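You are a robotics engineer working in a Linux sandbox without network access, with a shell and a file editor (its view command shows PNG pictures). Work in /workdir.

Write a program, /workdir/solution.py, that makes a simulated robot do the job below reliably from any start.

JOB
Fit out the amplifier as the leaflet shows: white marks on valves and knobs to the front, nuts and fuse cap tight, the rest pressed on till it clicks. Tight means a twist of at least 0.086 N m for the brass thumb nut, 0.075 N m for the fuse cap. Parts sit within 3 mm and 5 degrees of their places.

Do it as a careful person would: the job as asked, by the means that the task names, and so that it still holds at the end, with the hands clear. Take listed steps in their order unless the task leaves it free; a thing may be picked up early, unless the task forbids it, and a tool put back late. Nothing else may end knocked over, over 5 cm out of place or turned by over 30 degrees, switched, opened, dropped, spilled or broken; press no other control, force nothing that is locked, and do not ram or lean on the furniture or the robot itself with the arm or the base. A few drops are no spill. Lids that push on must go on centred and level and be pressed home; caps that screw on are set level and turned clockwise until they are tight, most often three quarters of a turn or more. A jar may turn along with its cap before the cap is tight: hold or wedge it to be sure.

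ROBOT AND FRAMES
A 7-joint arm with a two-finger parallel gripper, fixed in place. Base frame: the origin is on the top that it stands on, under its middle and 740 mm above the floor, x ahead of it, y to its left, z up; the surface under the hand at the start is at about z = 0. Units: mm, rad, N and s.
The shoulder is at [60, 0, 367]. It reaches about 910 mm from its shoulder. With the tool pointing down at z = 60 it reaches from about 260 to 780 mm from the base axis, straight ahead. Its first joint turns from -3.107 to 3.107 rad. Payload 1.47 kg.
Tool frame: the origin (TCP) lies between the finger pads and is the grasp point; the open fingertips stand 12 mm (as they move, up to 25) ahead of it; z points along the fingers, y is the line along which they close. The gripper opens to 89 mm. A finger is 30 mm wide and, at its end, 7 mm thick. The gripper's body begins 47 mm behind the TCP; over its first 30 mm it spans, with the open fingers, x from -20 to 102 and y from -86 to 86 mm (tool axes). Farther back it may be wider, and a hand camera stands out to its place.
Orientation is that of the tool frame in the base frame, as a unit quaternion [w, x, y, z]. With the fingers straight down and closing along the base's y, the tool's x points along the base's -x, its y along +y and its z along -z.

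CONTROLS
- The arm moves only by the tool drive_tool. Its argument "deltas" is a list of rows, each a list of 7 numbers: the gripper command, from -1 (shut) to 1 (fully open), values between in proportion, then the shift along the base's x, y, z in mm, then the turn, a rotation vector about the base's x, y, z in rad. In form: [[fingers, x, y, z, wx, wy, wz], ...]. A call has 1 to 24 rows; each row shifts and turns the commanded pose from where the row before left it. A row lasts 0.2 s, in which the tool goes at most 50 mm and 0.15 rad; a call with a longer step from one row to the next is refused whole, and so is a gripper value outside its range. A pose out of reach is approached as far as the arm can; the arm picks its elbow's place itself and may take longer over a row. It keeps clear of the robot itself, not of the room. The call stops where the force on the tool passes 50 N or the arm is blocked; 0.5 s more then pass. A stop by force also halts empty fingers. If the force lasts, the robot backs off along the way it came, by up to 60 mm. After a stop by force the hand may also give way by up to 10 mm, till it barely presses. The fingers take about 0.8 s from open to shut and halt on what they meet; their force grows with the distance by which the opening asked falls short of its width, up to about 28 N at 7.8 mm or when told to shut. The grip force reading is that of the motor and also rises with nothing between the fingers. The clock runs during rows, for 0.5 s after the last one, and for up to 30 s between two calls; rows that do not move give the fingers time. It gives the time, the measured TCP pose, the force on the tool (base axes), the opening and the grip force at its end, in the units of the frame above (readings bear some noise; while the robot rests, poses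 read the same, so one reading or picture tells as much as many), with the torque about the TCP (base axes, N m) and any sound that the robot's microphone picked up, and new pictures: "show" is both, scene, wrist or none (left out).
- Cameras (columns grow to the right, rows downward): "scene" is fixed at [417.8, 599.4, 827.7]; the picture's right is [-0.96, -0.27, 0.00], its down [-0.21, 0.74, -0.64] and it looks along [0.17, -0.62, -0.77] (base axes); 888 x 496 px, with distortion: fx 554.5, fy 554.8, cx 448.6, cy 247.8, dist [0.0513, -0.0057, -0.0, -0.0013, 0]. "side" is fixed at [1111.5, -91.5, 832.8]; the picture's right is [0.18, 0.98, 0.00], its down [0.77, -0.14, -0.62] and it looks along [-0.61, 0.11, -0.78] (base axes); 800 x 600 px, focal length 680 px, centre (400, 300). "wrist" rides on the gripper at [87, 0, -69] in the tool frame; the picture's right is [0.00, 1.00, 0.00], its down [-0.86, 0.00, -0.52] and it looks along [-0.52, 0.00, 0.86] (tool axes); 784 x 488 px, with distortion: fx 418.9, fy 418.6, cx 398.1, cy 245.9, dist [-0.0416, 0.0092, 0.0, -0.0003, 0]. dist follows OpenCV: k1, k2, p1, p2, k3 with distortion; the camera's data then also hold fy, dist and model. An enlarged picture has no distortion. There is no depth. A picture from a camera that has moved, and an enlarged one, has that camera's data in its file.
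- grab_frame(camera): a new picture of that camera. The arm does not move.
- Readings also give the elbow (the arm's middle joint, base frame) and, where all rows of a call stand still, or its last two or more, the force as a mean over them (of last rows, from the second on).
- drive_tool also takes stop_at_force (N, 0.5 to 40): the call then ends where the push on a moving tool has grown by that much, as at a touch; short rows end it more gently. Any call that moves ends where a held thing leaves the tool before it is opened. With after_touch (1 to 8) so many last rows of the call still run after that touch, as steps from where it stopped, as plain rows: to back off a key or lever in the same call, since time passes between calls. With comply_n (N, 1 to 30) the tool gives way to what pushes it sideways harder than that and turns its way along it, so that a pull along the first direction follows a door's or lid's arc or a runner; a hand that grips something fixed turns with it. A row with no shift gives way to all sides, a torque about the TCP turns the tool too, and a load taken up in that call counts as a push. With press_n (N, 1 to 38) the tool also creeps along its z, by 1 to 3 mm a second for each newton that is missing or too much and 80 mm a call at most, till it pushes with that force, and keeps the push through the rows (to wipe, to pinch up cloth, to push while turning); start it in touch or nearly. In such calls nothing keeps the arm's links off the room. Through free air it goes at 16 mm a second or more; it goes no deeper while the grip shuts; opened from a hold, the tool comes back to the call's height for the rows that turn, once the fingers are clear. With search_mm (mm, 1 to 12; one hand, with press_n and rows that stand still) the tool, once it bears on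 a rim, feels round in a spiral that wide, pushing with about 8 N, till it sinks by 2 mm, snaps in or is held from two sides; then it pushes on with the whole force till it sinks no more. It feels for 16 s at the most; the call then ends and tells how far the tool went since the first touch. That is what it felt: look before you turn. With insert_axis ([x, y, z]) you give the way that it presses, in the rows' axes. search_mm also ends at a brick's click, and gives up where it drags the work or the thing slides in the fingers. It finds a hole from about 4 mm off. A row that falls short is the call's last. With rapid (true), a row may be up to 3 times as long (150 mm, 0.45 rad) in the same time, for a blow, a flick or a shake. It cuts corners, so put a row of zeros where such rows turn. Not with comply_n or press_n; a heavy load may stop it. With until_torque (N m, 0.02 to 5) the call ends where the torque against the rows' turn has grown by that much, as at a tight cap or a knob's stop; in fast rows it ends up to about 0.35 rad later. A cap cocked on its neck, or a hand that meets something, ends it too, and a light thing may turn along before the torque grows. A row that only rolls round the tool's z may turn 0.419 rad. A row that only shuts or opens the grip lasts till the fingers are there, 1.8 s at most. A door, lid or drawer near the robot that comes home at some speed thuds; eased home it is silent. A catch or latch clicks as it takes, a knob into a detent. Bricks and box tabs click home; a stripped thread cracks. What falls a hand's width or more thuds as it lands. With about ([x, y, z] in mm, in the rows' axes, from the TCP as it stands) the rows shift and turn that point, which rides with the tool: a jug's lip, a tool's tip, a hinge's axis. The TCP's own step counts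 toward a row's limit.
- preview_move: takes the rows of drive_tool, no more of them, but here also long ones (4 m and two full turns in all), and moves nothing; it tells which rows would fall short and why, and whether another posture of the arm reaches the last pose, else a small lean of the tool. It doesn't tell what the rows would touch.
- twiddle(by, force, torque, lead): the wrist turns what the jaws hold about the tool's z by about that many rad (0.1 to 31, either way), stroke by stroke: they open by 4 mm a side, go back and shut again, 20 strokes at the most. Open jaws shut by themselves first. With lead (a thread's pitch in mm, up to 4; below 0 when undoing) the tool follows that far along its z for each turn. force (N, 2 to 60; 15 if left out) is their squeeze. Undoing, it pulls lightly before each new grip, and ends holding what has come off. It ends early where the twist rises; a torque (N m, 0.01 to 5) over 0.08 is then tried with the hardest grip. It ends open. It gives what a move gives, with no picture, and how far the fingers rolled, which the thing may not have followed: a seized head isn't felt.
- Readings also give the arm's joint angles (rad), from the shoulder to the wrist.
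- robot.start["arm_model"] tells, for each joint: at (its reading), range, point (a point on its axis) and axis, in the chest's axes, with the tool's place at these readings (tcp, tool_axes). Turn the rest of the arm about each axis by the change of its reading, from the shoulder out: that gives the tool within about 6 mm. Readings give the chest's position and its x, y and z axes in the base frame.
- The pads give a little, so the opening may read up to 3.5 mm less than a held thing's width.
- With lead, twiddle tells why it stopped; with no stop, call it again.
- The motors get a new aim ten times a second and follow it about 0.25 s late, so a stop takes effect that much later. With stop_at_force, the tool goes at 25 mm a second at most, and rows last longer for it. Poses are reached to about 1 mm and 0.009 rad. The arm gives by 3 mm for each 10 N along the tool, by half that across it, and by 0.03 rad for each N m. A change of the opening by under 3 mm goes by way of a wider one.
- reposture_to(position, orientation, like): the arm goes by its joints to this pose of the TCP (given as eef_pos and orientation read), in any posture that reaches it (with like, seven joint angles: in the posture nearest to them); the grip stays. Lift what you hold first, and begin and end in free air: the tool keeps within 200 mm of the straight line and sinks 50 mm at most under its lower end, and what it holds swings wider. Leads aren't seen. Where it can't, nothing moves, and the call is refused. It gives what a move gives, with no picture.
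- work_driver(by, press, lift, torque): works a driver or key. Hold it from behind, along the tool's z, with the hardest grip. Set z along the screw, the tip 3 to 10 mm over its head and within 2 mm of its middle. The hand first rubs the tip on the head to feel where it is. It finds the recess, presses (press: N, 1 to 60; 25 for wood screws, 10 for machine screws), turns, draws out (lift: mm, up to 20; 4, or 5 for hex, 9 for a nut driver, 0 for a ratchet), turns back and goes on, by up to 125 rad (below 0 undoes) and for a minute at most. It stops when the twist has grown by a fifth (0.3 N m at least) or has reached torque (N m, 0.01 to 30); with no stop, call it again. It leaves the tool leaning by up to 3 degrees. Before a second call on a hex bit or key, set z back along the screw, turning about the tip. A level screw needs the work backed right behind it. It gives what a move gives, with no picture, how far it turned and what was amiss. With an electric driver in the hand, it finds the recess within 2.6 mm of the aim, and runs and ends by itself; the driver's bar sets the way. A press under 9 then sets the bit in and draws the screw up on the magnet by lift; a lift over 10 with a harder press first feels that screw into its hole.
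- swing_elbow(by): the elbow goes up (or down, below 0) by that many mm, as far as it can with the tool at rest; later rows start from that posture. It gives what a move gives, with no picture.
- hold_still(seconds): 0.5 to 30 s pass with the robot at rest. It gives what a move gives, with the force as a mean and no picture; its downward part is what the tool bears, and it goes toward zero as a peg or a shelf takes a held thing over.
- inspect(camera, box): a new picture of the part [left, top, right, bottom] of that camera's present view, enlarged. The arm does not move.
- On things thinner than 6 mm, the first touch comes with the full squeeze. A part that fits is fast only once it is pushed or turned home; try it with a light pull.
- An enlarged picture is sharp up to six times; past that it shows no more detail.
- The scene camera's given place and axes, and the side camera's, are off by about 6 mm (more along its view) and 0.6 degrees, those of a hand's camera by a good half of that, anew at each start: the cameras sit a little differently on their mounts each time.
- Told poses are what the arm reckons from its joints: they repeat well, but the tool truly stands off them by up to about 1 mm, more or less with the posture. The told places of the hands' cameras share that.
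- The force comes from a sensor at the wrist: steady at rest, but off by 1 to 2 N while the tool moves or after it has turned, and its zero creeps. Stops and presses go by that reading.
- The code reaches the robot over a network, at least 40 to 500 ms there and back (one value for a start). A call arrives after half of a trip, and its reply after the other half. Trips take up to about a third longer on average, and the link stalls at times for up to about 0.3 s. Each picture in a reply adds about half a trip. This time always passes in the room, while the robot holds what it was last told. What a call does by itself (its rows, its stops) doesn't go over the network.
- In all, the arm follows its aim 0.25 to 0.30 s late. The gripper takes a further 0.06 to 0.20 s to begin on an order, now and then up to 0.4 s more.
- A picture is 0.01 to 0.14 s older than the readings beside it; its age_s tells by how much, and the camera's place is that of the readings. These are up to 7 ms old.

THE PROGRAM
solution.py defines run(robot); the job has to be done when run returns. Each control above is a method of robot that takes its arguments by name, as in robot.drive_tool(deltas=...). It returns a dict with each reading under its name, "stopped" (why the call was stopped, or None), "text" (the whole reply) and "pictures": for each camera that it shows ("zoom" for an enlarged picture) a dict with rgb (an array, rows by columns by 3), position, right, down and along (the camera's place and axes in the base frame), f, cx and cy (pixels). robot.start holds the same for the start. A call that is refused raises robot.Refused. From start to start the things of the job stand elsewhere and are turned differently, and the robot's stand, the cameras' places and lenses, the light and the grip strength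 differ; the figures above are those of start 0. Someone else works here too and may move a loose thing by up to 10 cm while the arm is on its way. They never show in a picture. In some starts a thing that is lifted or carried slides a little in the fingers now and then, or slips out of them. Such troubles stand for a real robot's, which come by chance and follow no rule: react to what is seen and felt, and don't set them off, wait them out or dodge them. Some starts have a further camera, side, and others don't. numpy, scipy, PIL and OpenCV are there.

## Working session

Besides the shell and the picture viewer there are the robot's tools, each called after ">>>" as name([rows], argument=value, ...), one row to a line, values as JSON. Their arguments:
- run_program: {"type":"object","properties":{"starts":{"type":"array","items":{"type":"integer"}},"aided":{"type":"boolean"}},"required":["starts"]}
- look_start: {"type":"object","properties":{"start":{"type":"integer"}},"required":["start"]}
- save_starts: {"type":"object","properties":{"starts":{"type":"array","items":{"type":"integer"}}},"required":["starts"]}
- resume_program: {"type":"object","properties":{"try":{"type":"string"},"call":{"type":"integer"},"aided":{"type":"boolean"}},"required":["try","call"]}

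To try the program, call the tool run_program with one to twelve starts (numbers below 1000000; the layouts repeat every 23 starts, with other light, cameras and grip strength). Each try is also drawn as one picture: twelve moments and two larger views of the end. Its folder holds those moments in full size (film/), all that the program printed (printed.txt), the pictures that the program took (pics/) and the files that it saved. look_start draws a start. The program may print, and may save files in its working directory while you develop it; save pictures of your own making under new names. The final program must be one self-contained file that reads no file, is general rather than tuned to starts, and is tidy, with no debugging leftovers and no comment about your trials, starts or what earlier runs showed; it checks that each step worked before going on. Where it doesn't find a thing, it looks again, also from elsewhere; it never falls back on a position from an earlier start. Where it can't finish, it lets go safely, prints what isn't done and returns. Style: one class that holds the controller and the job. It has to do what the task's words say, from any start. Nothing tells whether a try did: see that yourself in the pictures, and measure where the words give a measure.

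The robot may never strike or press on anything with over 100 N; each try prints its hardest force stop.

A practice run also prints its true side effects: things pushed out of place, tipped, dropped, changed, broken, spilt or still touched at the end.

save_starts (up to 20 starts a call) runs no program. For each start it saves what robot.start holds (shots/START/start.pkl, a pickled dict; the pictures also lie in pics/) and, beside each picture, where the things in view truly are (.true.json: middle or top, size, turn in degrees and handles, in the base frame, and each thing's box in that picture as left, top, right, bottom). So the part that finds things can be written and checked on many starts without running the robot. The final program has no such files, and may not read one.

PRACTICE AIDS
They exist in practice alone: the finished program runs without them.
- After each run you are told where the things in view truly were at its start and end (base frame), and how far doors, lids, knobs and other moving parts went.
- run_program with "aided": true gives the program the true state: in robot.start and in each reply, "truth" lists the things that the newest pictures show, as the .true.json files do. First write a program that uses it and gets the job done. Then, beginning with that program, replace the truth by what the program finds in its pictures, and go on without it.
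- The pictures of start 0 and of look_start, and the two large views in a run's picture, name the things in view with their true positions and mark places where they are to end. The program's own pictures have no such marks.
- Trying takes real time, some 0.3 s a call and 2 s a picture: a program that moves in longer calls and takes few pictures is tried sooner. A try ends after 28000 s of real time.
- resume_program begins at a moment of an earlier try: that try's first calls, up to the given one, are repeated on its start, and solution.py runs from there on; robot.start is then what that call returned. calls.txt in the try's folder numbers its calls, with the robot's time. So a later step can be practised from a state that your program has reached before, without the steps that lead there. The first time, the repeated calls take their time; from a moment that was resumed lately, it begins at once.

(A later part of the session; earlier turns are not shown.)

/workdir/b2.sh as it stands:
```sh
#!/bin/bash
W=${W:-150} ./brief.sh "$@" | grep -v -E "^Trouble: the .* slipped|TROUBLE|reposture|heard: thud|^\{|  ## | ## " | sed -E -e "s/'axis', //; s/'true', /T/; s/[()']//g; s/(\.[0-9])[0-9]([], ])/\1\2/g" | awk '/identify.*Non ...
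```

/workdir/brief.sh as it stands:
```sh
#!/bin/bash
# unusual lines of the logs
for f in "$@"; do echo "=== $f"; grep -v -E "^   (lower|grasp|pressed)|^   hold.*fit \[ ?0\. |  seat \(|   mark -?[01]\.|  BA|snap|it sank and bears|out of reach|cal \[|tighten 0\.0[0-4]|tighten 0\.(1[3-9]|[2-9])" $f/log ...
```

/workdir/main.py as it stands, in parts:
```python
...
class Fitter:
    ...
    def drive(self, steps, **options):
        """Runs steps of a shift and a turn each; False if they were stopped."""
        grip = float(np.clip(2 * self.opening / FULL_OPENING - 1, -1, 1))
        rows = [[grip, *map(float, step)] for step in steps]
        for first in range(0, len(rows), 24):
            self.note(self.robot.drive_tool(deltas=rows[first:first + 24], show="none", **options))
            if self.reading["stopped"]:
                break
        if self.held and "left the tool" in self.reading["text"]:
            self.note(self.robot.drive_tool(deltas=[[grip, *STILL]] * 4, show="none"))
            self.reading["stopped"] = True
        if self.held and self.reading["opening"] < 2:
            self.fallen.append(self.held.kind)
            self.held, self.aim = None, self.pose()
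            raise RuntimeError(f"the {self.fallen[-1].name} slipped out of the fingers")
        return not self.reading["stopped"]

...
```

```bash
cd /workdir && sed -n 139,200p runs/031_start119/log.txt | cut -c1-220; awk '$1>=704 && $1<=815' runs/031_start119/trace.txt | sed -E 's/ el \[[^]]*\]//; s/ q \[[^]]*\]//; s/drive_tool//' | cut -c1-260
```

```text
[704 t1058] == lamp lens [-52. -54.   0.]
   grasp [-319.88 -107.68  -50.  ] turn 0.0 yaw 145 lean -14 cost 61
   hold [ 5.08  0.33 29.17] tilt [ 9.93 14.29 -0.44] op 16.7 fit [ 0.    0.51  0.63 -0.45  0.33 -0.87] true-est [ 0.16 -0.4  -2.33] yaw -0.9
   hold [ 5.48  0.2  29.9 ] tilt [ 9.92 14.35 -0.41] op 16.7 fit [ 0.    0.66  0.63  0.4  -0.14  0.74] true-est [-0.16 -1.12 -2.25] yaw -1.1
   hold [ 5.45  0.07 29.73] tilt [ 9.92 14.5  -0.4 ] op 16.7 fit [ 0.    0.57  0.69 -0.03 -0.13 -0.17] true-est [ 0.26 -1.21 -2.28] yaw -1.0
   lower 4.5 xy [ 0.01 -0.34] [-0.2, 0.0, 0.5]
   hold [ 5.48  0.35 29.74] tilt [ 9.92 14.45 -0.39] op 16.7 fit [0.   0.55 0.57 0.03 0.29 0.  ] true-est [-0.5  -0.86 -2.52] yaw -2.0
   lower 0.2 xy [-0.16 -0.53] [-0.4, -0.5, 1.3]
Trouble: the lamp lens does not go home.
   TROUBLE [732 t1102] at [-52.11 -55.94  30.27]
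   hold [ 5.05  0.56 29.82] tilt [ 9.91 13.68 -0.39] op 16.5 fit [ 0.    0.71  0.81 -0.43  0.21  0.08] true-est [ 0.13 -0.83 -2.65] yaw -3.6
   hold [ 4.93  0.35 29.95] tilt [ 9.9  13.04 -0.37] op 16.5 fit [ 0.    0.69  0.74 -0.12 -0.21  0.13] true-est [ 0.15  0.06 -2.58] yaw -3.4
   hold [ 4.91  0.7  30.2 ] tilt [ 9.89 12.46 -0.34] op 16.5 fit [ 0.    0.79  0.84 -0.02  0.35  0.25] true-est [-0.37 -0.59 -2.81] yaw -3.5
   lower -0.7 xy [ 0.24 -0.22] [0.3, 0.2, 0.4]
[741 t1115] == lamp lens [-52. -54.   0.]
   grasp [335.41 -45.28 -49.94] turn -144.8 yaw 45 lean 0 cost 33
   hold [ 0.15  0.46 27.61] tilt [54.85 -0.51 -0.16] op 17.6 fit [ 0.    0.69  0.72 -0.21  0.46 -0.51] true-est [-0.42 -0.69 -1.81] yaw -3.2
   hold [ 0.38  1.22 28.21] tilt [54.85 -0.37 -0.18] op 17.3 fit [0.   0.52 0.56 0.23 0.75 0.6 ] true-est [ 1.31  0.25 -1.89] yaw -3.0
   hold [ 0.25  1.59 27.88] tilt [54.85 -0.53 -0.19] op 17.3 fit [ 0.    0.43  0.56 -0.13  0.37 -0.33] true-est [ 0.57 -1.16 -2.47] yaw -3.0
   lower 6.3 xy [ 0.34 -0.12] [-0.2, 0.1, 0.3]
   hold [ 0.29  0.85 26.29] tilt [54.85 -0.34 -0.17] op 17.3 fit [ 1.    0.41  0.66  0.04 -0.74 -1.6 ] true-est [-0.37 -0.78 -1.18] yaw -2.9
   lower 6.0 xy [-0.19  0.14] [-0.8, 0.2, 1.4]
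      ## -0.082, 2.066, 0.091, 0.52, 2.176] | elbow: [257.1, 7.0, 590.1] | joints allow a turn about the tool's z of: [1.571, -5.934] | the tool went since the first touch: [-1.8, -0.2, -4.1] | chest position: [0.1, -0.0
      # 764 t 1155.2 the tool went since the first touch: [-1.8, -0.2, -4.1]
      # 764 t 1155.2 stopped in row 2: it sank and bears again, or is held from two sides; the commanded pose is now the measured one
      # 766 t 1159.0 heard: snap
   pressed [-1.08  0.01  0.89] [0.8, -0.1, 0.4]
      # 767 t 1160.4 heard: pop
      # 771 t 1166.7 heard: snap
      # 774 t 1172.9 heard: pop
      # 775 t 1175.4 heard: snap
   pressed [ 0.29 -0.14 -0.5 ] [-12.9, 0.9, 25.8]
      # 776 t 1176.7 heard: pop
      ## 38, 2.159] | elbow: [257.9, 12.0, 589.1] | joints allow a turn about the tool's z of: [1.571, -5.934] | chest position: [0.1, -0.0, 366.9] | chest axes: [[1.0, 0.0, 0.0001], [0.0, 1.0, 0.0], [-0.0001, 0.0, 1.0]]
      # 785 t 1194.1 stopped in row 8: the force on the tool passed its limit at 52 N (the readings are from after the stop); the commanded pose is now the measured one
Trouble: the lamp lens does not go home.
   TROUBLE [785 t1194] at [-52.32 -53.46  26.97]
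   hold [-1.11  0.42 27.01] tilt [54.76  0.96 -0.34] op 16.7 fit [ 0.    0.85  0.88 -0.26  0.42 -0.38] true-est [ 0.66 -0.44 -1.71] yaw -8.0
   hold [-1.01  0.83 27.11] tilt [54.76  0.63 -0.34] op 16.7 fit [0.   0.88 0.75 0.1  0.4  0.1 ] true-est [-0.06 -1.   -2.79] yaw -8.2
   hold [-0.99  0.76 26.79] tilt [54.76  1.   -0.32] op 16.7 fit [ 0.    0.86  0.83  0.01 -0.07 -0.32] true-est [-0.14 -0.44 -2.98] yaw -7.9
   lower 0.4 xy [ 0.49 -0.51] [-0.1, -0.4, 0.7]
[794 t1209] == lamp lens [-52. -54.   0.]
   grasp [335.65 -44.56 -49.95] turn -144.7 yaw 45 lean 0 cost 32
   hold [ 0.17  0.67 28.39] tilt [54.68 -0.02 -0.32] op 16.7 fit [0.   0.86 0.9  0.12 0.67 0.06] true-est [-0.21 -0.78 -2.09] yaw -10.2
   hold [-0.06  0.81 27.66] tilt [54.68  0.03 -0.35] op 16.7 fit [ 0.    0.85  0.89 -0.23  0.14 -0.73] true-est [ 0.28  0.14 -1.17] yaw -9.9
   hold [-0.02  0.4  27.63] tilt [54.68  0.   -0.36] op 16.7 fit [ 0.    0.85  0.85  0.04 -0.41 -0.03] true-est [ 0.33  0.35 -1.64] yaw -9.9
      # 818 t 1242.8 heard: snap
   lower 0.6 xy [-0.45 -0.27] [-0.2, -0.2, 0.1]
   pressed [-0.45 -0.27  0.64] [-0.2, -0.2, 0.1]
[821 t1246]   seat (0.59 -1) ([576.0, -14.0, 70.0], 165.0)
[821 t1246] == large knob [  0. -54.   3.]
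   grasp [ 200.11 -107.44  -50.  ] turn 40.0 yaw 85 lean 0 cost 22
   hold [-0.15  0.69 27.77] tilt [-89.5    0.1    0.11] op 35.9 fit [ 0.    0.73  0.73  0.03  0.69 -0.2 ] true-est [-0.09 -1.11 -1.47] yaw 0.3
   hold [-0.02  0.15 28.03] tilt [-89.7    0.02   0.08] op 35.9 fit [ 0.    0.81  0.79  0.13 -0.54  0.26] true-est [-0.61 -0.38 -1.43] yaw -0.2
   hold [-0.17  0.25 27.44] tilt [-89.69   0.26   0.06] op 35.9 fit [ 0.    0.79  0.79 -0.15  0.1  -0.59] true-est [-0.89 -0.83 -1.24] yaw -0.2
   lower 1.6 xy [ 0.44 -0.11] [-0.7, -0.3, 0.9]
      # 845 t 1282.7 heard: snap
   pressed [ 0.19 -0.03  0.53] [0.0, -0.3, 0.4]
   mark 0.2 plain 0.53 135.0
[849 t1286]   seat (0.58 -1) ([539.0, 23.0, 75.0], 135.0)
[849 t1286] == small knob [ 70. -54.   3.]
   grasp [ 274.82 -106.6   -50.  ] turn -24.2 yaw 12 lean -7 cost 19
705 take/approach/travel t 1059.7 n 3 g -0.35 [ 0.    0.   68.54  0.    0.    0.  ] {} p [607.0, -45.1, 204.2] F [-0.5, 0.0, -0.1] M [0.01, -0.07, -0.01] op 28.9 0.0  []
706 take/approach/travel t 1064.2 n 17 g -0.35 [ 196.16 -119.41 -135.91   -0.2     0.02    2.17] {} p [802.7, -165.3, 68.6] F [0.8, -0.5, 0.6] M [0.07, 0.07, -0.01] op 28.9 0.0  []
707 take/approach/travel t 1065.2 n 1 g -0.35 [ 0.17  0.24 -1.19 -0.    0.    0.  ] {} p [802.9, -164.3, 67.6] F [0.8, -0.4, 0.5] M [0.05, 0.05, 0.0] op 28.9 0.1  []
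709 take t 1066.8 n 1 g -0.35 [-0.61 -0.56  0.    0.   -0.    0.  ] {} p [802.6, -165.7, 67.7] F [0.9, -0.5, 0.7] M [0.05, 0.08, -0.01] op 28.9 0.2  []
710 take t 1068.8 n 6 g -0.35 [ -0.12   0.29 -25.81  -0.     0.     0.  ] {'stop_at_force': 4} p [801.8, -165.7, 40.7] F [0.0, 0.0, -0.1] M [0.02, -0.01, 0.0] op 28.9 0.1  []
712 take/align t 1070.6 n 1 g -0.35 [ 0.53  0.24  0.53  0.   -0.    0.  ] {} p [803.0, -165.7, 42.7] F [-0.1, 0.1, 0.1] M [0.0, -0.01, 0.0] op 28.9 0.1  []
713 take/align t 1071.7 n 1 g -0.35 [-0.2   0.27 -0.47 -0.    0.    0.  ] {} p [803.1, -164.9, 41.0] F [-0.1, 0.1, 0.3] M [0.0, -0.02, -0.01] op 28.9 0.0  []
714 take/align t 1072.7 n 1 g -0.35 [-0.25 -0.13  0.38 -0.   -0.   -0.  ] {} p [802.0, -164.8, 41.9] F [-0.1, -0.2, -0.2] M [0.02, -0.03, 0.0] op 28.9 0.0  []
715 take/align t 1073.9 n 1 g -0.35 [ 0.3  -0.18 -0.07 -0.   -0.   -0.  ] {} p [803.3, -165.6, 42.5] F [0.2, -0.1, 0.0] M [0.02, 0.02, 0.0] op 28.9 0.0  []
716 take/align t 1074.9 n 1 g -0.35 [-0.35  0.22 -0.37 -0.    0.    0.  ] {} p [801.7, -164.8, 40.6] F [0.1, -0.2, 0.4] M [0.05, 0.02, 0.0] op 28.9 0.1  []
717 take t 1076.4 n 1 g -1.00 [0. 0. 0. 0. 0. 0.] {} p [801.9, -165.0, 40.9] F [0.1, 0.0, 0.0] M [0.0, 0.0, -0.01] op 16.7 22.1  []
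718 take t 1078.2 n 5 g -1.00 [ 0.  0. 25.  0.  0.  0.] {} p [801.9, -164.9, 65.8] F [-0.1, -0.2, -0.2] M [0.04, -0.02, 0.0] op 16.7 22.3  []
720 hover/travel t 1082.4 n 13 g -1.00 [-224.24  152.43  111.65   -0.      0.     -1.75] {} p [578.1, -13.1, 178.1] F [-1.0, 0.5, -0.5] M [-0.07, -0.06, 0.05] op 16.7 21.9  []
721 hover/travel t 1083.8 n 3 g -1.00 [ -0.16   0.3  -57.93   0.    -0.    -0.  ] {} p [579.0, -12.7, 120.6] F [-1.0, 0.3, -0.5] M [-0.03, -0.07, 0.04] op 16.7 21.8  []
723 hover t 1086.1 n 4 g -1.00 [ -0.64  -0.12 -17.52  -0.    -0.    -0.  ] {'stop_at_force': 4} p [577.9, -13.0, 102.5] F [0.2, -0.2, 0.1] M [0.03, 0.03, -0.01] op 16.7 21.4  []
725 insert/align t 1087.7 n 1 g -1.00 [ 0.06  0.1  -2.05 -0.    0.   -0.  ] {} p [577.7, -12.7, 100.6] F [-0.1, -0.1, 0.2] M [0.02, -0.01, -0.01] op 16.7 22.1  []
726 insert/lower t 1090.0 n 10 g -1.00 [  0.09  -0.03 -14.21  -0.    -0.    -0.  ] {'stop_at_force': 4} p [577.9, -13.1, 95.1] F [-0.2, 0.0, 0.5] M [-0.03, 0.02, 0.01] op 16.7 22.2  ["stopped in row 7: the force on the tool changed by as much as was asked; the
728 insert/lower t 1092.8 n 7 g -1.00 [ -0.26   0.5  -10.21   0.    -0.    -0.  ] {'stop_at_force': 9} p [577.5, -13.1, 90.8] F [-0.4, -0.5, 1.3] M [-0.01, 0.04, -0.01] op 16.7 21.8  ["stopped in row 7: the force on the tool changed by as much as was asked; th
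729 press_on/press_home t 1094.4 n 4 g -1.00 [ 0.    0.   -5.61  0.    0.   -0.  ] {'stop_at_force': 8} p [577.5, -13.1, 90.9] F [-0.8, -0.6, 1.5] M [-0.02, 0.0, 0.0] op 16.7 21.9  ["stopped in row 4: the force on the tool changed by as much as was asked; the 
730 press_on/press_home t 1096.4 n 6 g -1.00 [ 0.    0.   -8.11  0.    0.   -0.  ] {'stop_at_force': 16} p [577.5, -13.0, 90.7] F [-0.7, -0.6, 1.6] M [0.0, 0.01, 0.01] op 16.5 21.9  ["stopped in row 6: the force on the tool changed by as much as was asked; the
731 press_on/press_home t 1098.9 n 7 g -1.00 [  0.     0.   -10.31   0.     0.    -0.  ] {'stop_at_force': 24} p [577.6, -13.0, 90.8] F [-1.0, -0.5, 1.6] M [-0.01, 0.02, -0.01] op 16.5 22.4  ["stopped in row 7: the force on the tool changed by as much as was a
732 press_on/press_home t 1101.7 n 9 g -1.00 [  0.     0.   -12.21   0.     0.    -0.  ] {'stop_at_force': 30} p [577.7, -12.9, 90.7] F [-1.2, -0.6, 1.9] M [0.01, 0.0, -0.01] op 16.5 22.0  ["stopped in row 9: the force on the tool changed by as much as was ask
733 put_back t 1103.5 n 5 g -1.00 [ 0.  0. 25.  0.  0.  0.] {'stop_at_force': 20} p [577.5, -12.1, 115.1] F [0.1, 0.0, -0.2] M [-0.01, 0.04, 0.01] op 16.5 21.8  []
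735 put_back/set_down/hover/travel t 1105.5 n 3 g -1.00 [ 0.    0.   62.14  0.    0.    0.  ] {} p [577.3, -12.6, 177.0] F [0.2, -0.1, -0.3] M [0.01, 0.03, -0.01] op 16.5 22.0  []
736 put_back/set_down/hover/travel t 1109.2 n 14 g -1.00 [-280.19  266.46 -113.62    0.     -0.02   -0.77] {} p [297.4, 253.4, 63.3] F [0.1, -0.1, -0.4] M [0.02, 0.04, 0.01] op 16.5 21.9  []
738 put_back/set_down/hover t 1111.4 n 4 g -1.00 [ -0.26   0.06 -17.7    0.    -0.01  -0.  ] {'stop_at_force': 4} p [297.7, 254.1, 46.2] F [0.0, 0.1, 0.2] M [-0.01, 0.0, 0.0] op 16.5 22.2  []
740 put_back/set_down/lower t 1113.9 n 6 g -1.00 [-0.55  0.17 -8.86  0.   -0.01 -0.  ] {'stop_at_force': 3} p [297.1, 253.7, 40.3] F [0.3, 0.2, 0.4] M [-0.04, 0.0, 0.03] op 16.5 22.0  ["stopped in row 6: the force on the tool changed by as much as was asked; t
741 put_back/set_down/release t 1115.4 n 1 g -0.44 [0. 0. 0. 0. 0. 0.] {} p [297.0, 253.6, 40.3] F [-0.1, 0.2, 0.0] M [-0.04, -0.03, 0.02] op 24.8 0.0  []
742 take/approach/travel t 1117.4 n 1 g -0.35 [ 0.    0.   27.94  0.    0.   -0.  ] {} p [296.7, 253.6, 67.8] F [-0.1, 0.1, 0.2] M [-0.02, -0.02, 0.01] op 28.9 0.0  []
743 take/approach/travel t 1119.6 n 7 g -0.35 [-1.78 -0.3  -2.76  0.08 -0.2   0.78] {} p [295.5, 254.2, 65.9] F [-0.2, -0.3, 0.1] M [0.04, -0.05, 0.0] op 28.9 0.0  []
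745 take t 1121.2 n 1 g -0.35 [1.12 0.11 0.   0.   0.   0.  ] {} p [296.1, 254.1, 65.4] F [0.4, -0.2, -0.5] M [0.02, 0.01, 0.0] op 28.9 0.1  []
746 take t 1123.3 n 6 g -0.35 [  0.17  -0.11 -26.51   0.    -0.    -0.  ] {'stop_at_force': 4} p [296.3, 254.1, 38.4] F [-0.1, -0.2, 0.5] M [0.05, 0.0, 0.01] op 28.9 0.0  []
748 take t 1125.4 n 1 g -1.00 [0. 0. 0. 0. 0. 0.] {} p [296.2, 253.7, 38.6] F [0.0, -0.1, 0.2] M [0.03, 0.01, 0.01] op 17.6 21.9  []
749 take t 1127.2 n 5 g -1.00 [ 0.  0. 25.  0.  0.  0.] {} p [296.3, 254.0, 63.3] F [0.0, -0.2, 0.0] M [0.04, 0.0, 0.01] op 17.6 22.2  []
751 hover/travel t 1133.1 n 22 g -1.00 [ 280.47 -268.13  118.83   -0.     -0.01   -3.06] {} p [575.5, -15.0, 182.2] F [1.1, -0.5, 0.4] M [0.06, 0.1, 0.01] op 17.3 22.9  []
752 hover/travel t 1134.8 n 4 g -1.00 [  0.65   0.43 -64.23   0.     0.    -0.  ] {} p [577.3, -13.4, 118.8] F [0.9, -0.5, 0.5] M [0.05, 0.08, 0.01] op 17.3 21.6  []
754 hover t 1137.0 n 4 g -1.00 [  0.43  -0.72 -17.78   0.    -0.    -0.  ] {'stop_at_force': 4} p [577.0, -14.4, 99.9] F [0.1, 0.2, 0.0] M [-0.03, 0.02, 0.01] op 17.3 21.9  []
756 insert/align t 1138.6 n 1 g -1.00 [ 0.48 -0.32 -1.96 -0.   -0.   -0.  ] {} p [577.2, -14.6, 98.7] F [0.1, 0.1, 0.1] M [0.0, 0.02, 0.0] op 17.3 21.7  []
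757 insert/align t 1139.6 n 1 g -1.00 [ 0.26 -0.08 -0.2  -0.   -0.   -0.  ] {} p [578.1, -15.3, 98.8] F [-0.1, 0.0, 0.0] M [0.0, 0.0, 0.01] op 17.3 21.5  []
758 insert/align t 1140.7 n 1 g -1.00 [-0.19  0.27 -0.25 -0.   -0.   -0.  ] {} p [578.1, -15.2, 98.7] F [-0.1, 0.0, -0.1] M [0.0, -0.01, 0.0] op 17.3 22.1  []
759 insert/align t 1141.7 n 1 g -1.00 [-0.19  0.22 -0.2   0.   -0.   -0.  ] {} p [577.1, -15.0, 97.7] F [-0.2, 0.3, 0.0] M [-0.05, -0.02, 0.0] op 17.3 21.8  []
760 insert/align t 1142.7 n 1 g -1.00 [ 0.31  0.12  0.3   0.   -0.   -0.  ] {} p [578.1, -15.1, 98.7] F [-0.1, 0.3, 0.0] M [-0.05, -0.02, 0.02] op 17.3 22.0  []
761 insert/lower t 1144.8 n 10 g -1.00 [ -0.19   0.17 -14.4   -0.    -0.    -0.  ] {'stop_at_force': 4} p [578.1, -14.9, 94.6] F [-0.2, 0.1, 0.3] M [0.0, 0.02, 0.01] op 17.3 22.1  ["stopped in row 6: the force on the tool changed by as much as was asked; the c
763 insert/lower t 1147.3 n 10 g -1.00 [ -0.97   0.55 -13.59   0.    -0.    -0.  ] {'stop_at_force': 9} p [577.0, -14.1, 92.7] F [-0.8, 0.2, 1.4] M [0.0, 0.02, -0.01] op 16.7 21.8  ["stopped in row 6: the force on the tool changed by as much as was asked; the 
764 insert t 1155.2 n 2 g -1.00 [0. 0. 0. 0. 0. 0.] {'press_n': 10, 'search_mm': 4, 'insert_axis': [0, 0, -1]} p [575.3, -14.2, 88.3] F [0.1, 0.3, 2.2] M [0.0, 0.02, -0.01] op 16.7 21.8  ['the tool went since the first touch: [-1.8, -0.2, -4.1]', 'stopped in r
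765 press_on/press_home t 1156.9 n 5 g -1.00 [ 0.    0.   -6.98 -0.   -0.   -0.  ] {'stop_at_force': 8} p [575.5, -14.6, 87.7] F [-0.3, 0.1, 1.4] M [0.0, 0.02, 0.01] op 16.7 22.1  ["stopped in row 4: the force on the tool changed by as much as was asked; the c
766 press_on/press_home t 1159.0 n 6 g -1.00 [ 0.    0.   -8.78  0.   -0.    0.  ] {'stop_at_force': 16} p [575.9, -14.5, 87.6] F [0.8, -0.1, 0.4] M [0.02, 0.06, -0.01] op 16.7 21.6  ['heard: snap', "stopped in row 6: the force on the tool changed by as much a
767 press_on/release t 1160.4 n 1 g -0.42 [0. 0. 0. 0. 0. 0.] {} p [575.7, -14.5, 87.7] F [0.1, -0.4, 0.4] M [0.01, 0.04, 0.01] op 25.1 0.0  ['heard: pop']
768 press_on t 1162.1 n 4 g -0.42 [ 0.   0.  25.5  0.   0.   0. ] {} p [575.4, -14.7, 112.9] F [-0.1, 0.0, 0.1] M [0.0, -0.03, 0.01] op 25.1 0.0  []
769 press_on t 1163.2 n 1 g -0.42 [ 0.05  0.1   0.2  -0.   -0.   -0.  ] {} p [575.4, -14.7, 112.9] F [-0.2, 0.1, -0.2] M [-0.01, -0.03, 0.01] op 25.1 0.0  []
770 press_on t 1165.3 n 6 g -0.42 [  0.15   0.1  -25.35   0.     0.    -0.  ] {'stop_at_force': 4} p [574.9, -14.4, 88.1] F [0.0, -0.1, 0.2] M [-0.01, 0.02, 0.0] op 25.1 0.0  []
771 press_on t 1166.7 n 1 g -1.00 [0. 0. 0. 0. 0. 0.] {} p [575.1, -14.7, 88.2] F [1.1, -1.1, 0.3] M [0.04, 0.03, 0.0] op 16.7 21.9  ['heard: snap']
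772 press_on/press_home t 1168.2 n 4 g -1.00 [ 0.   0.  -5.4  0.   0.   0. ] {'stop_at_force': 8} p [575.1, -14.8, 88.2] F [0.6, -0.5, 0.2] M [-0.01, 0.0, 0.02] op 16.7 21.7  ["stopped in row 4: the force on the tool changed by as much as was asked; the comman
773 press_on/press_home t 1170.3 n 6 g -1.00 [ 0.   0.  -7.8  0.   0.   0. ] {'stop_at_force': 16} p [575.2, -14.7, 88.1] F [0.2, -0.2, 0.3] M [0.0, 0.0, -0.01] op 16.7 21.6  ["stopped in row 6: the force on the tool changed by as much as was asked; the comman
774 press_on/press_home t 1172.9 n 7 g -1.00 [  0.    0.  -10.2   0.    0.    0. ] {'stop_at_force': 24} p [575.5, -14.9, 87.8] F [-0.3, 0.0, 0.7] M [0.01, -0.02, 0.01] op 16.7 21.7  ['heard: pop', "stopped in row 7: the force on the tool changed by as much as
775 press_on/press_home t 1175.4 n 8 g -1.00 [  0.   0. -12.   0.   0.   0.] {'stop_at_force': 30} p [575.7, -15.1, 87.7] F [-12.9, 0.9, 25.8] M [-0.17, 0.55, -0.04] op 16.7 21.6  ['heard: snap']
776 press_on/release t 1176.7 n 2 g -1.00 [0. 0. 0. 0. 0. 0.] {'comply_n': 1} p [574.8, -14.6, 87.7] F [4.5, -1.1, 2.4] M [-0.04, -0.11, 0.02] op 16.7 22.2  ['heard: pop']
777 press_on/release t 1178.3 n 1 g -0.44 [0. 0. 0. 0. 0. 0.] {} p [574.9, -14.6, 87.7] F [-0.2, 0.2, 0.2] M [-0.04, -0.04, 0.0] op 24.0 0.0  []
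778 press_on t 1179.9 n 4 g -0.44 [ 0.   0.  25.5  0.   0.   0. ] {} p [570.6, -14.6, 110.3] F [-0.2, 0.2, -0.2] M [-0.04, -0.03, -0.01] op 24.0 0.0  []
779 press_on t 1181.1 n 1 g -0.44 [ 4.3   0.    2.9   0.01 -0.01  0.  ] {} p [574.9, -13.9, 113.6] F [0.0, -0.1, -0.1] M [0.0, 0.01, 0.0] op 24.0 0.0  []
780 press_on t 1183.7 n 6 g -0.44 [  0.    -0.35 -25.7   -0.     0.     0.  ] {'stop_at_force': 4} p [575.1, -14.8, 87.8] F [-0.1, 0.0, 0.3] M [0.0, -0.02, 0.0] op 24.0 0.1  ["stopped in row 6: the force on the tool changed by as much as was asked; the command
781 press_on t 1185.2 n 1 g -1.00 [0. 0. 0. 0. 0. 0.] {} p [575.0, -14.7, 87.8] F [-0.3, 0.0, 0.4] M [0.02, -0.02, -0.01] op 16.7 22.0  []
782 press_on/press_home t 1187.0 n 4 g -1.00 [ 0.   0.  -5.4 -0.   0.   0. ] {'stop_at_force': 8} p [575.0, -15.0, 87.8] F [-0.2, -0.2, 0.8] M [-0.03, 0.02, 0.0] op 16.7 21.4  ["stopped in row 4: the force on the tool changed by as much as was asked; the comma
783 press_on/press_home t 1189.2 n 6 g -1.00 [ 0.   0.  -7.8 -0.   0.   0. ] {'stop_at_force': 16} p [575.4, -14.9, 87.7] F [-0.2, -0.2, 1.0] M [0.0, -0.02, 0.0] op 16.7 22.1  ["stopped in row 6: the force on the tool changed by as much as was asked; the comma
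784 press_on/press_home t 1191.4 n 7 g -1.00 [  0.    0.  -10.2   0.   -0.    0. ] {'stop_at_force': 24} p [575.9, -14.7, 87.3] F [-8.3, 0.4, 20.7] M [-0.07, 0.46, -0.03] op 16.7 22.0  []
785 press_on/press_home t 1194.1 n 8 g -1.00 [  0.   0. -12.   0.   0.   0.] {'stop_at_force': 30} p [576.1, -14.8, 87.4] F [-1.5, 0.3, 2.9] M [-0.05, 0.06, 0.0] op 16.7 21.9  ['stopped in row 8: the force on the tool passed its limit at 52 N (the readings are
786 put_back t 1195.9 n 5 g -1.00 [ 0.  0. 25.  0. -0.  0.] {'stop_at_force': 20} p [575.5, -14.4, 111.8] F [0.0, 0.0, -0.3] M [0.01, 0.0, -0.01] op 16.7 21.5  []
788 put_back/set_down/hover/travel t 1198.0 n 3 g -1.00 [ 0.    0.   70.39 -0.   -0.   -0.  ] {} p [575.9, -14.5, 182.3] F [0.1, 0.0, -0.1] M [0.01, 0.02, 0.0] op 16.7 21.6  []
789 put_back/set_down/hover/travel t 1203.2 n 22 g -1.00 [-279.9   269.32 -121.93    0.01    0.01    3.06] {} p [296.2, 253.9, 60.8] F [-0.3, 0.7, -0.4] M [-0.07, -0.01, 0.01] op 16.7 21.7  []
791 put_back/set_down/hover t 1205.4 n 4 g -1.00 [ -0.59   0.54 -18.06   0.01  -0.01   0.  ] {'stop_at_force': 4} p [295.8, 254.2, 42.3] F [-0.2, 0.2, 0.1] M [-0.03, -0.03, 0.01] op 16.7 22.0  []
793 put_back/set_down/lower t 1207.9 n 7 g -1.00 [-0.    0.41 -9.09 -0.01  0.01  0.  ] {'stop_at_force': 3} p [296.0, 254.3, 37.7] F [-0.1, -0.4, 0.7] M [0.01, 0.01, 0.0] op 16.7 21.4  ["stopped in row 6: the force on the tool changed by as much as was asked; 
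794 put_back/set_down/release t 1209.4 n 1 g -0.44 [0. 0. 0. 0. 0. 0.] {} p [295.9, 254.3, 37.7] F [0.1, -0.3, 0.1] M [0.04, 0.01, 0.0] op 25.1 0.0  []
795 take/approach/travel t 1211.3 n 1 g -0.35 [ 0.    0.   27.72 -0.   -0.    0.  ] {} p [296.4, 254.0, 65.4] F [0.0, -0.1, -0.1] M [0.03, -0.01, 0.0] op 29.2 0.0  []
796 take/approach/travel t 1212.4 n 1 g -0.35 [-1.05 -0.78 -0.16  0.01 -0.01 -0.  ] {} p [294.7, 253.9, 65.2] F [0.0, 0.1, -0.2] M [-0.01, 0.0, 0.0] op 29.2 0.1  []
798 take t 1214.2 n 1 g -0.35 [ 0.83 -0.09  0.   -0.    0.    0.  ] {} p [295.9, 253.6, 65.0] F [0.0, 0.1, 0.0] M [0.01, 0.0, -0.01] op 29.2 0.1  []
799 take t 1216.3 n 6 g -0.35 [ -0.07  -0.03 -26.14  -0.     0.     0.  ] {'stop_at_force': 4} p [295.2, 253.2, 38.9] F [-0.2, -0.1, 0.1] M [0.0, -0.04, 0.02] op 29.2 0.1  []
801 take/align t 1218.0 n 1 g -0.35 [ 0.67  0.33  0.04 -0.    0.    0.  ] {} p [296.7, 253.7, 39.0] F [0.3, -0.1, -0.3] M [0.0, 0.01, 0.01] op 29.2 0.0  []
802 take/align t 1219.0 n 1 g -0.35 [-0.28  0.   -0.01 -0.    0.    0.  ] {} p [296.7, 253.9, 39.1] F [0.2, -0.3, -0.1] M [0.04, 0.02, 0.02] op 29.2 0.1  []
803 take/align t 1220.1 n 1 g -0.35 [-0.28 -0.1  -0.06 -0.   -0.    0.  ] {} p [295.6, 254.3, 39.1] F [0.0, 0.1, 0.0] M [-0.03, -0.01, 0.01] op 29.2 0.0  []
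804 take/align t 1221.1 n 1 g -0.35 [ 0.27 -0.3  -0.06 -0.    0.    0.  ] {} p [295.8, 254.0, 38.9] F [0.2, 0.0, -0.1] M [-0.02, 0.02, 0.01] op 29.2 0.1  []
805 take/align t 1222.2 n 1 g -0.35 [ 0.17 -0.15  0.04 -0.    0.    0.  ] {} p [295.8, 254.0, 39.0] F [0.0, 0.0, -0.1] M [-0.02, -0.01, 0.0] op 29.2 0.0  []
806 take t 1223.6 n 1 g -1.00 [0. 0. 0. 0. 0. 0.] {} p [296.2, 253.5, 38.8] F [0.1, 0.0, 0.1] M [-0.02, 0.02, 0.01] op 16.7 21.4  []
807 take t 1225.5 n 5 g -1.00 [ 0.  0. 25.  0.  0.  0.] {} p [296.1, 252.9, 63.8] F [0.0, -0.1, -0.1] M [-0.01, 0.0, 0.01] op 16.7 21.5  []
809 hover/travel t 1231.5 n 22 g -1.00 [ 280.72 -267.76  118.61    0.     -0.     -3.06] {} p [578.1, -15.8, 181.9] F [1.1, -0.3, 0.4] M [-0.01, 0.11, 0.0] op 16.7 22.1  []
810 hover/travel t 1233.1 n 4 g -1.00 [ -0.67   0.71 -63.38  -0.     0.     0.  ] {} p [577.7, -14.4, 119.0] F [0.8, -0.3, 0.4] M [0.0, 0.06, 0.0] op 16.7 22.0  []
812 hover t 1235.3 n 4 g -1.00 [ -0.53  -0.27 -18.82  -0.     0.     0.  ] {'stop_at_force': 4} p [576.6, -14.2, 99.5] F [0.1, 0.4, 0.0] M [-0.05, 0.02, 0.01] op 16.7 21.8  []
814 insert/align t 1236.9 n 1 g -1.00 [-0.24  0.08 -1.73 -0.    0.    0.  ] {} p [576.7, -14.1, 98.5] F [0.0, 0.3, -0.3] M [-0.02, 0.0, 0.0] op 16.7 22.4  []
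815 insert/align t 1238.0 n 1 g -1.00 [-0.14 -0.13 -0.22 -0.    0.    0.  ] {} p [577.0, -14.0, 98.5] F [0.2, 0.4, -0.3] M [-0.05, 0.03, 0.0] op 16.7 22.1  []
```

```bash
cd /workdir && cat runs/03[01]_start*/trace.txt | grep "heard: snap" | grep -o -E "^[0-9]+ [a-z_/]+|stop_at_force': [0-9]+|press_n': [0-9]+|op [0-9]+" | paste -s | sed -E 's/\t([0-9]+ [a-z])/\n\1/g' | cut -d' ' -f2- | sort | uniq -c | sort -rn; echo; grep -c "heard: pop" runs/03[01]_start*/trace.txt | grep -v ":0"; sed -n 816,822p <(awk '{print}' runs/031_start119/trace.txt) >/dev/null; awk '$1>=816 && $1<=822' runs/031_start119/trace.txt | sed -E 's/ el \[[^]]*\]//; s/ q \[[^]]*\]//; s/drive_tool//' | cut -c1-220
```

```text
     36 press_on/press_home	stop_at_force': 16	op 29
     34 insert/lower	stop_at_force': 4	op 44
     22 insert/lower	stop_at_force': 4	op 32
     21 insert/lower	stop_at_force': 4	op 27
     15 insert/lower	stop_at_force': 4	op 16
     14 insert/lower	stop_at_force': 4	op 31
     14 insert/lower	stop_at_force': 4	op 28
     12 insert/lower	stop_at_force': 4	op 36
     11 insert/lower	stop_at_force': 4	op 21
      9 press_on/press_home	stop_at_force': 16	op 30
      9 insert/lower	stop_at_force': 4	op 43
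      6 press_on/press_home	stop_at_force': 8	op 31
      6 press_on/press_home	stop_at_force': 8	op 27
      6 insert/lower	stop_at_force': 9	op 21
      5 press_on/press_home	stop_at_force': 8	op 28
      5 insert/lower	stop_at_force': 9	op 16
      4 press_on/press_home	stop_at_force': 8	op 32
      4 insert/lower	stop_at_force': 4	op 35
      4 insert	press_n': 10	op 21
      2 press_on/press_home	stop_at_force': 8	op 44
      2 press_on/press_home	stop_at_force': 8	op 35
      2 insert	press_n': 10	op 36
      1 press_on/press_home	stop_at_force': 8	op 43
      1 press_on/press_home	stop_at_force': 8	op 36
      1 press_on/press_home	stop_at_force': 30	op 16
      1 press_on/press_home	stop_at_force': 24	op 29
      1 press_on/press_home	stop_at_force': 16	op 16
      1 press_on	op 16
      1 insert/lower	stop_at_force': 4	op 17
      1 insert	press_n': 10	op 29

runs/031_start119/trace.txt:3
816 insert/align t 1239.1 n 1 g -1.00 [-0.29 -0.18 -0.22  0.   -0.    0.  ] {} p [576.5, -15.2, 98.1] F [0.1, 0.3, -0.3] M [-0.04, 0.02, 0.01] op 16.7 22.2  []
817 insert/align t 1240.1 n 1 g -1.00 [-0.04  0.42 -0.02  0.    0.    0.  ] {} p [576.7, -14.3, 98.4] F [0.2, 0.1, -0.3] M [-0.01, 0.04, 0.0] op 16.7 21.7  []
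818 insert/lower t 1242.8 n 10 g -1.00 [ -0.14  -0.03 -14.37  -0.     0.     0.  ] {'stop_at_force': 4} p [575.9, -14.7, 88.7] F [-0.2, -0.2, 0.1] M [0.0, -0.01, 0.01] op 16.7 22.1  ['heard: snap', "stopped in row 9: the
819 press_on/release t 1244.2 n 1 g -0.44 [0. 0. 0. 0. 0. 0.] {} p [575.7, -14.7, 89.6] F [0.1, -0.1, 0.1] M [0.01, 0.02, 0.01] op 25.1 0.1  []
820 press_on t 1245.9 n 4 g -0.44 [ 0.   0.  25.5 -0.  -0.  -0. ] {} p [575.8, -14.2, 114.3] F [0.0, -0.3, 0.2] M [0.03, -0.02, -0.02] op 25.1 0.1  []
822 take/approach/travel t 1248.2 n 3 g 0.08 [ 0.    0.   66.34  0.    0.    0.  ] {} p [575.6, -14.4, 181.2] F [0.3, 0.0, 0.0] M [-0.01, 0.03, -0.01] op 48.1 0.1  []
```

```bash
cd /workdir && W=170 ./b2.sh runs/031_start112 | head -60; ls runs/031_start112 | head -80 | tr '\n' ' '
```

```text
=== runs/031_start112
[53 t84] survey 16 min 0.5 missing [] 
[436 t657] == capacitor [90. 62. 0.]
 # 448 t 679.8 stopped in row 17: the held thing left the tool; the commanded pose is now the measured one
 seat match 0.3 1
 seat match 0.3 2
  (1 misses)
 seat match 0.3 0
 seat match 0.3 2
  (1 misses)
 seat match 0.3 1
 seat match 0.3 2
  (1 misses)
[584 t902] survey 11 min 0.6 missing [capacitor] 
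Trouble: no capacitor was found.
 seat match 0.3 1
 seat match 0.3 2
  (1 misses)
 seat match 0.3 1
 seat match 0.3 2
  (1 misses)
 seat match 0.3 1
 seat match 0.3 2
  (1 misses)
[714 t1124] survey 11 min 0.6 missing [capacitor] 
Trouble: no capacitor was found.
 seat match 0.3 0
 seat match 0.3 2
  (1 misses)
 seat match 0.3 1
 seat match 0.3 3
  (1 misses)
 seat match 0.3 1
 seat match 0.3 3
  (1 misses)
[844 t1345] survey 11 min 0.6 missing [capacitor] 
Trouble: no capacitor was found.
 seat match 0.3 0
 seat match 0.3 -1
  (1 misses)
 seat match 0.3 1
 seat match 0.3 2
  (1 misses)
 seat match 0.3 0
 seat match 0.3 2
  (1 misses)
[974 t1570] survey 11 min 0.6 missing [capacitor] 
Trouble: no capacitor was found.
 seat match 0.3 1
 seat match 0.3 2
  (1 misses)
 seat match 0.3 0
 seat match 0.3 2
  (1 misses)
 seat match 0.3 1
 seat match 0.3 2
  (1 misses)
[1105 t1791] survey 11 min 0.6 missing [capacitor] 
Trouble: no capacitor was found.
 seat match 0.3 0
001_x_find_chassis.pkl 002_x_calibrate.pkl 003_x_calibrate.pkl 004_x_calibrate.pkl 005_x_calibrate.pkl 006_x_calibrate.pkl 007_x_calibrate.pkl 008_x_calibrate.pkl 009_x_calibrate.pkl 010_x_x.pkl 011_x_x.pkl 012_x_x.pkl 013_x_scan.pkl 014_x_scan.pkl 015_x_scan.pkl 016_x_scan.pkl 017_x_scan.pkl 018_x_scan.pkl 019_cov_sight.pkl 020_cov_sight.pkl 021_cov_measure_hold.pkl 022_cov_measure_hold.pkl 023_cov_measure_hold.pkl 024_cov_seat_match.pkl 025_nut_sight.pkl 026_nut_sight.pkl 027_nut_measure_hold.pkl 028_nut_measure_hold.pkl 029_nut_measure_hold.pkl 030_nut_seat_match.pkl 031_nut_sight.pkl 032_nut_sight.pkl 033_nut_measure_hold.pkl 034_nut_measure_hold.pkl 035_nut_measure_hold.pkl 036_nut_seat_match.pkl 037_cap_sight.pkl 038_cap_sight.pkl 039_cap_measure_hold.pkl 040_cap_measure_hold.pkl 041_cap_measure_hold.pkl 042_cap_measure_hold.pkl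 043_cap_seat_match.pkl 044_cap_sight.pkl 045_cap_sight.pkl 046_cap_measure_hold.pkl 047_cap_scan.pkl 048_cap_scan.pkl 049_cap_scan.pkl 050_cap_seat_match.pkl 051_cap_seat_match.pkl 052_cap_search.pkl 053_cap_search.pkl 054_cap_search.pkl 055_cap_search.pkl 056_cap_search.pkl 057_cap_search.pkl 058_cap_search.pkl 059_cap_search.pkl 060_cap_search.pkl 061_cap_scan.pkl 062_cap_scan.pkl 063_cap_scan.pkl 064_cap_scan.pkl 065_cap_scan.pkl 066_cap_scan.pkl 067_cap_seat_match.pkl 068_cap_seat_match.pkl 069_cap_search.pkl 070_cap_search.pkl 071_cap_search.pkl 072_cap_search.pkl 073_cap_search.pkl 074_cap_search.pkl 075_cap_search.pkl 076_cap_search.pkl 077_cap_search.pkl 078_cap_scan.pkl 079_cap_scan.pkl 080_cap_scan.pkl 
```

```bash
cd /workdir && ls runs/031_start112/film | head -30; ls runs/031_start112 | grep -v pkl; ls runs/ | tail -15; ls runs/031_start112/pics | head
```

```text
00_0s.png
01_49s.png
02_109s.png
03_194s.png
04_303s.png
05_469s.png
06_680s.png
07_843s.png
08_1038s.png
09_1348s.png
10_1659s.png
11_2009s.png
calls.txt
film
film.png
log.txt
pics
printed.txt
solution.py
trace.txt
030_start109
030_start110
030_start111
031_start100
031_start101
031_start112
031_start113
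031_start114
031_start115
031_start116
031_start117
031_start118
031_start119
031_start120
031_start121
000_scene.json
000_scene.png
000_side.json
000_side.png
000_wrist.json
000_wrist.png
001_wrist.json
001_wrist.png
005_zoom.json
005_zoom.png
```

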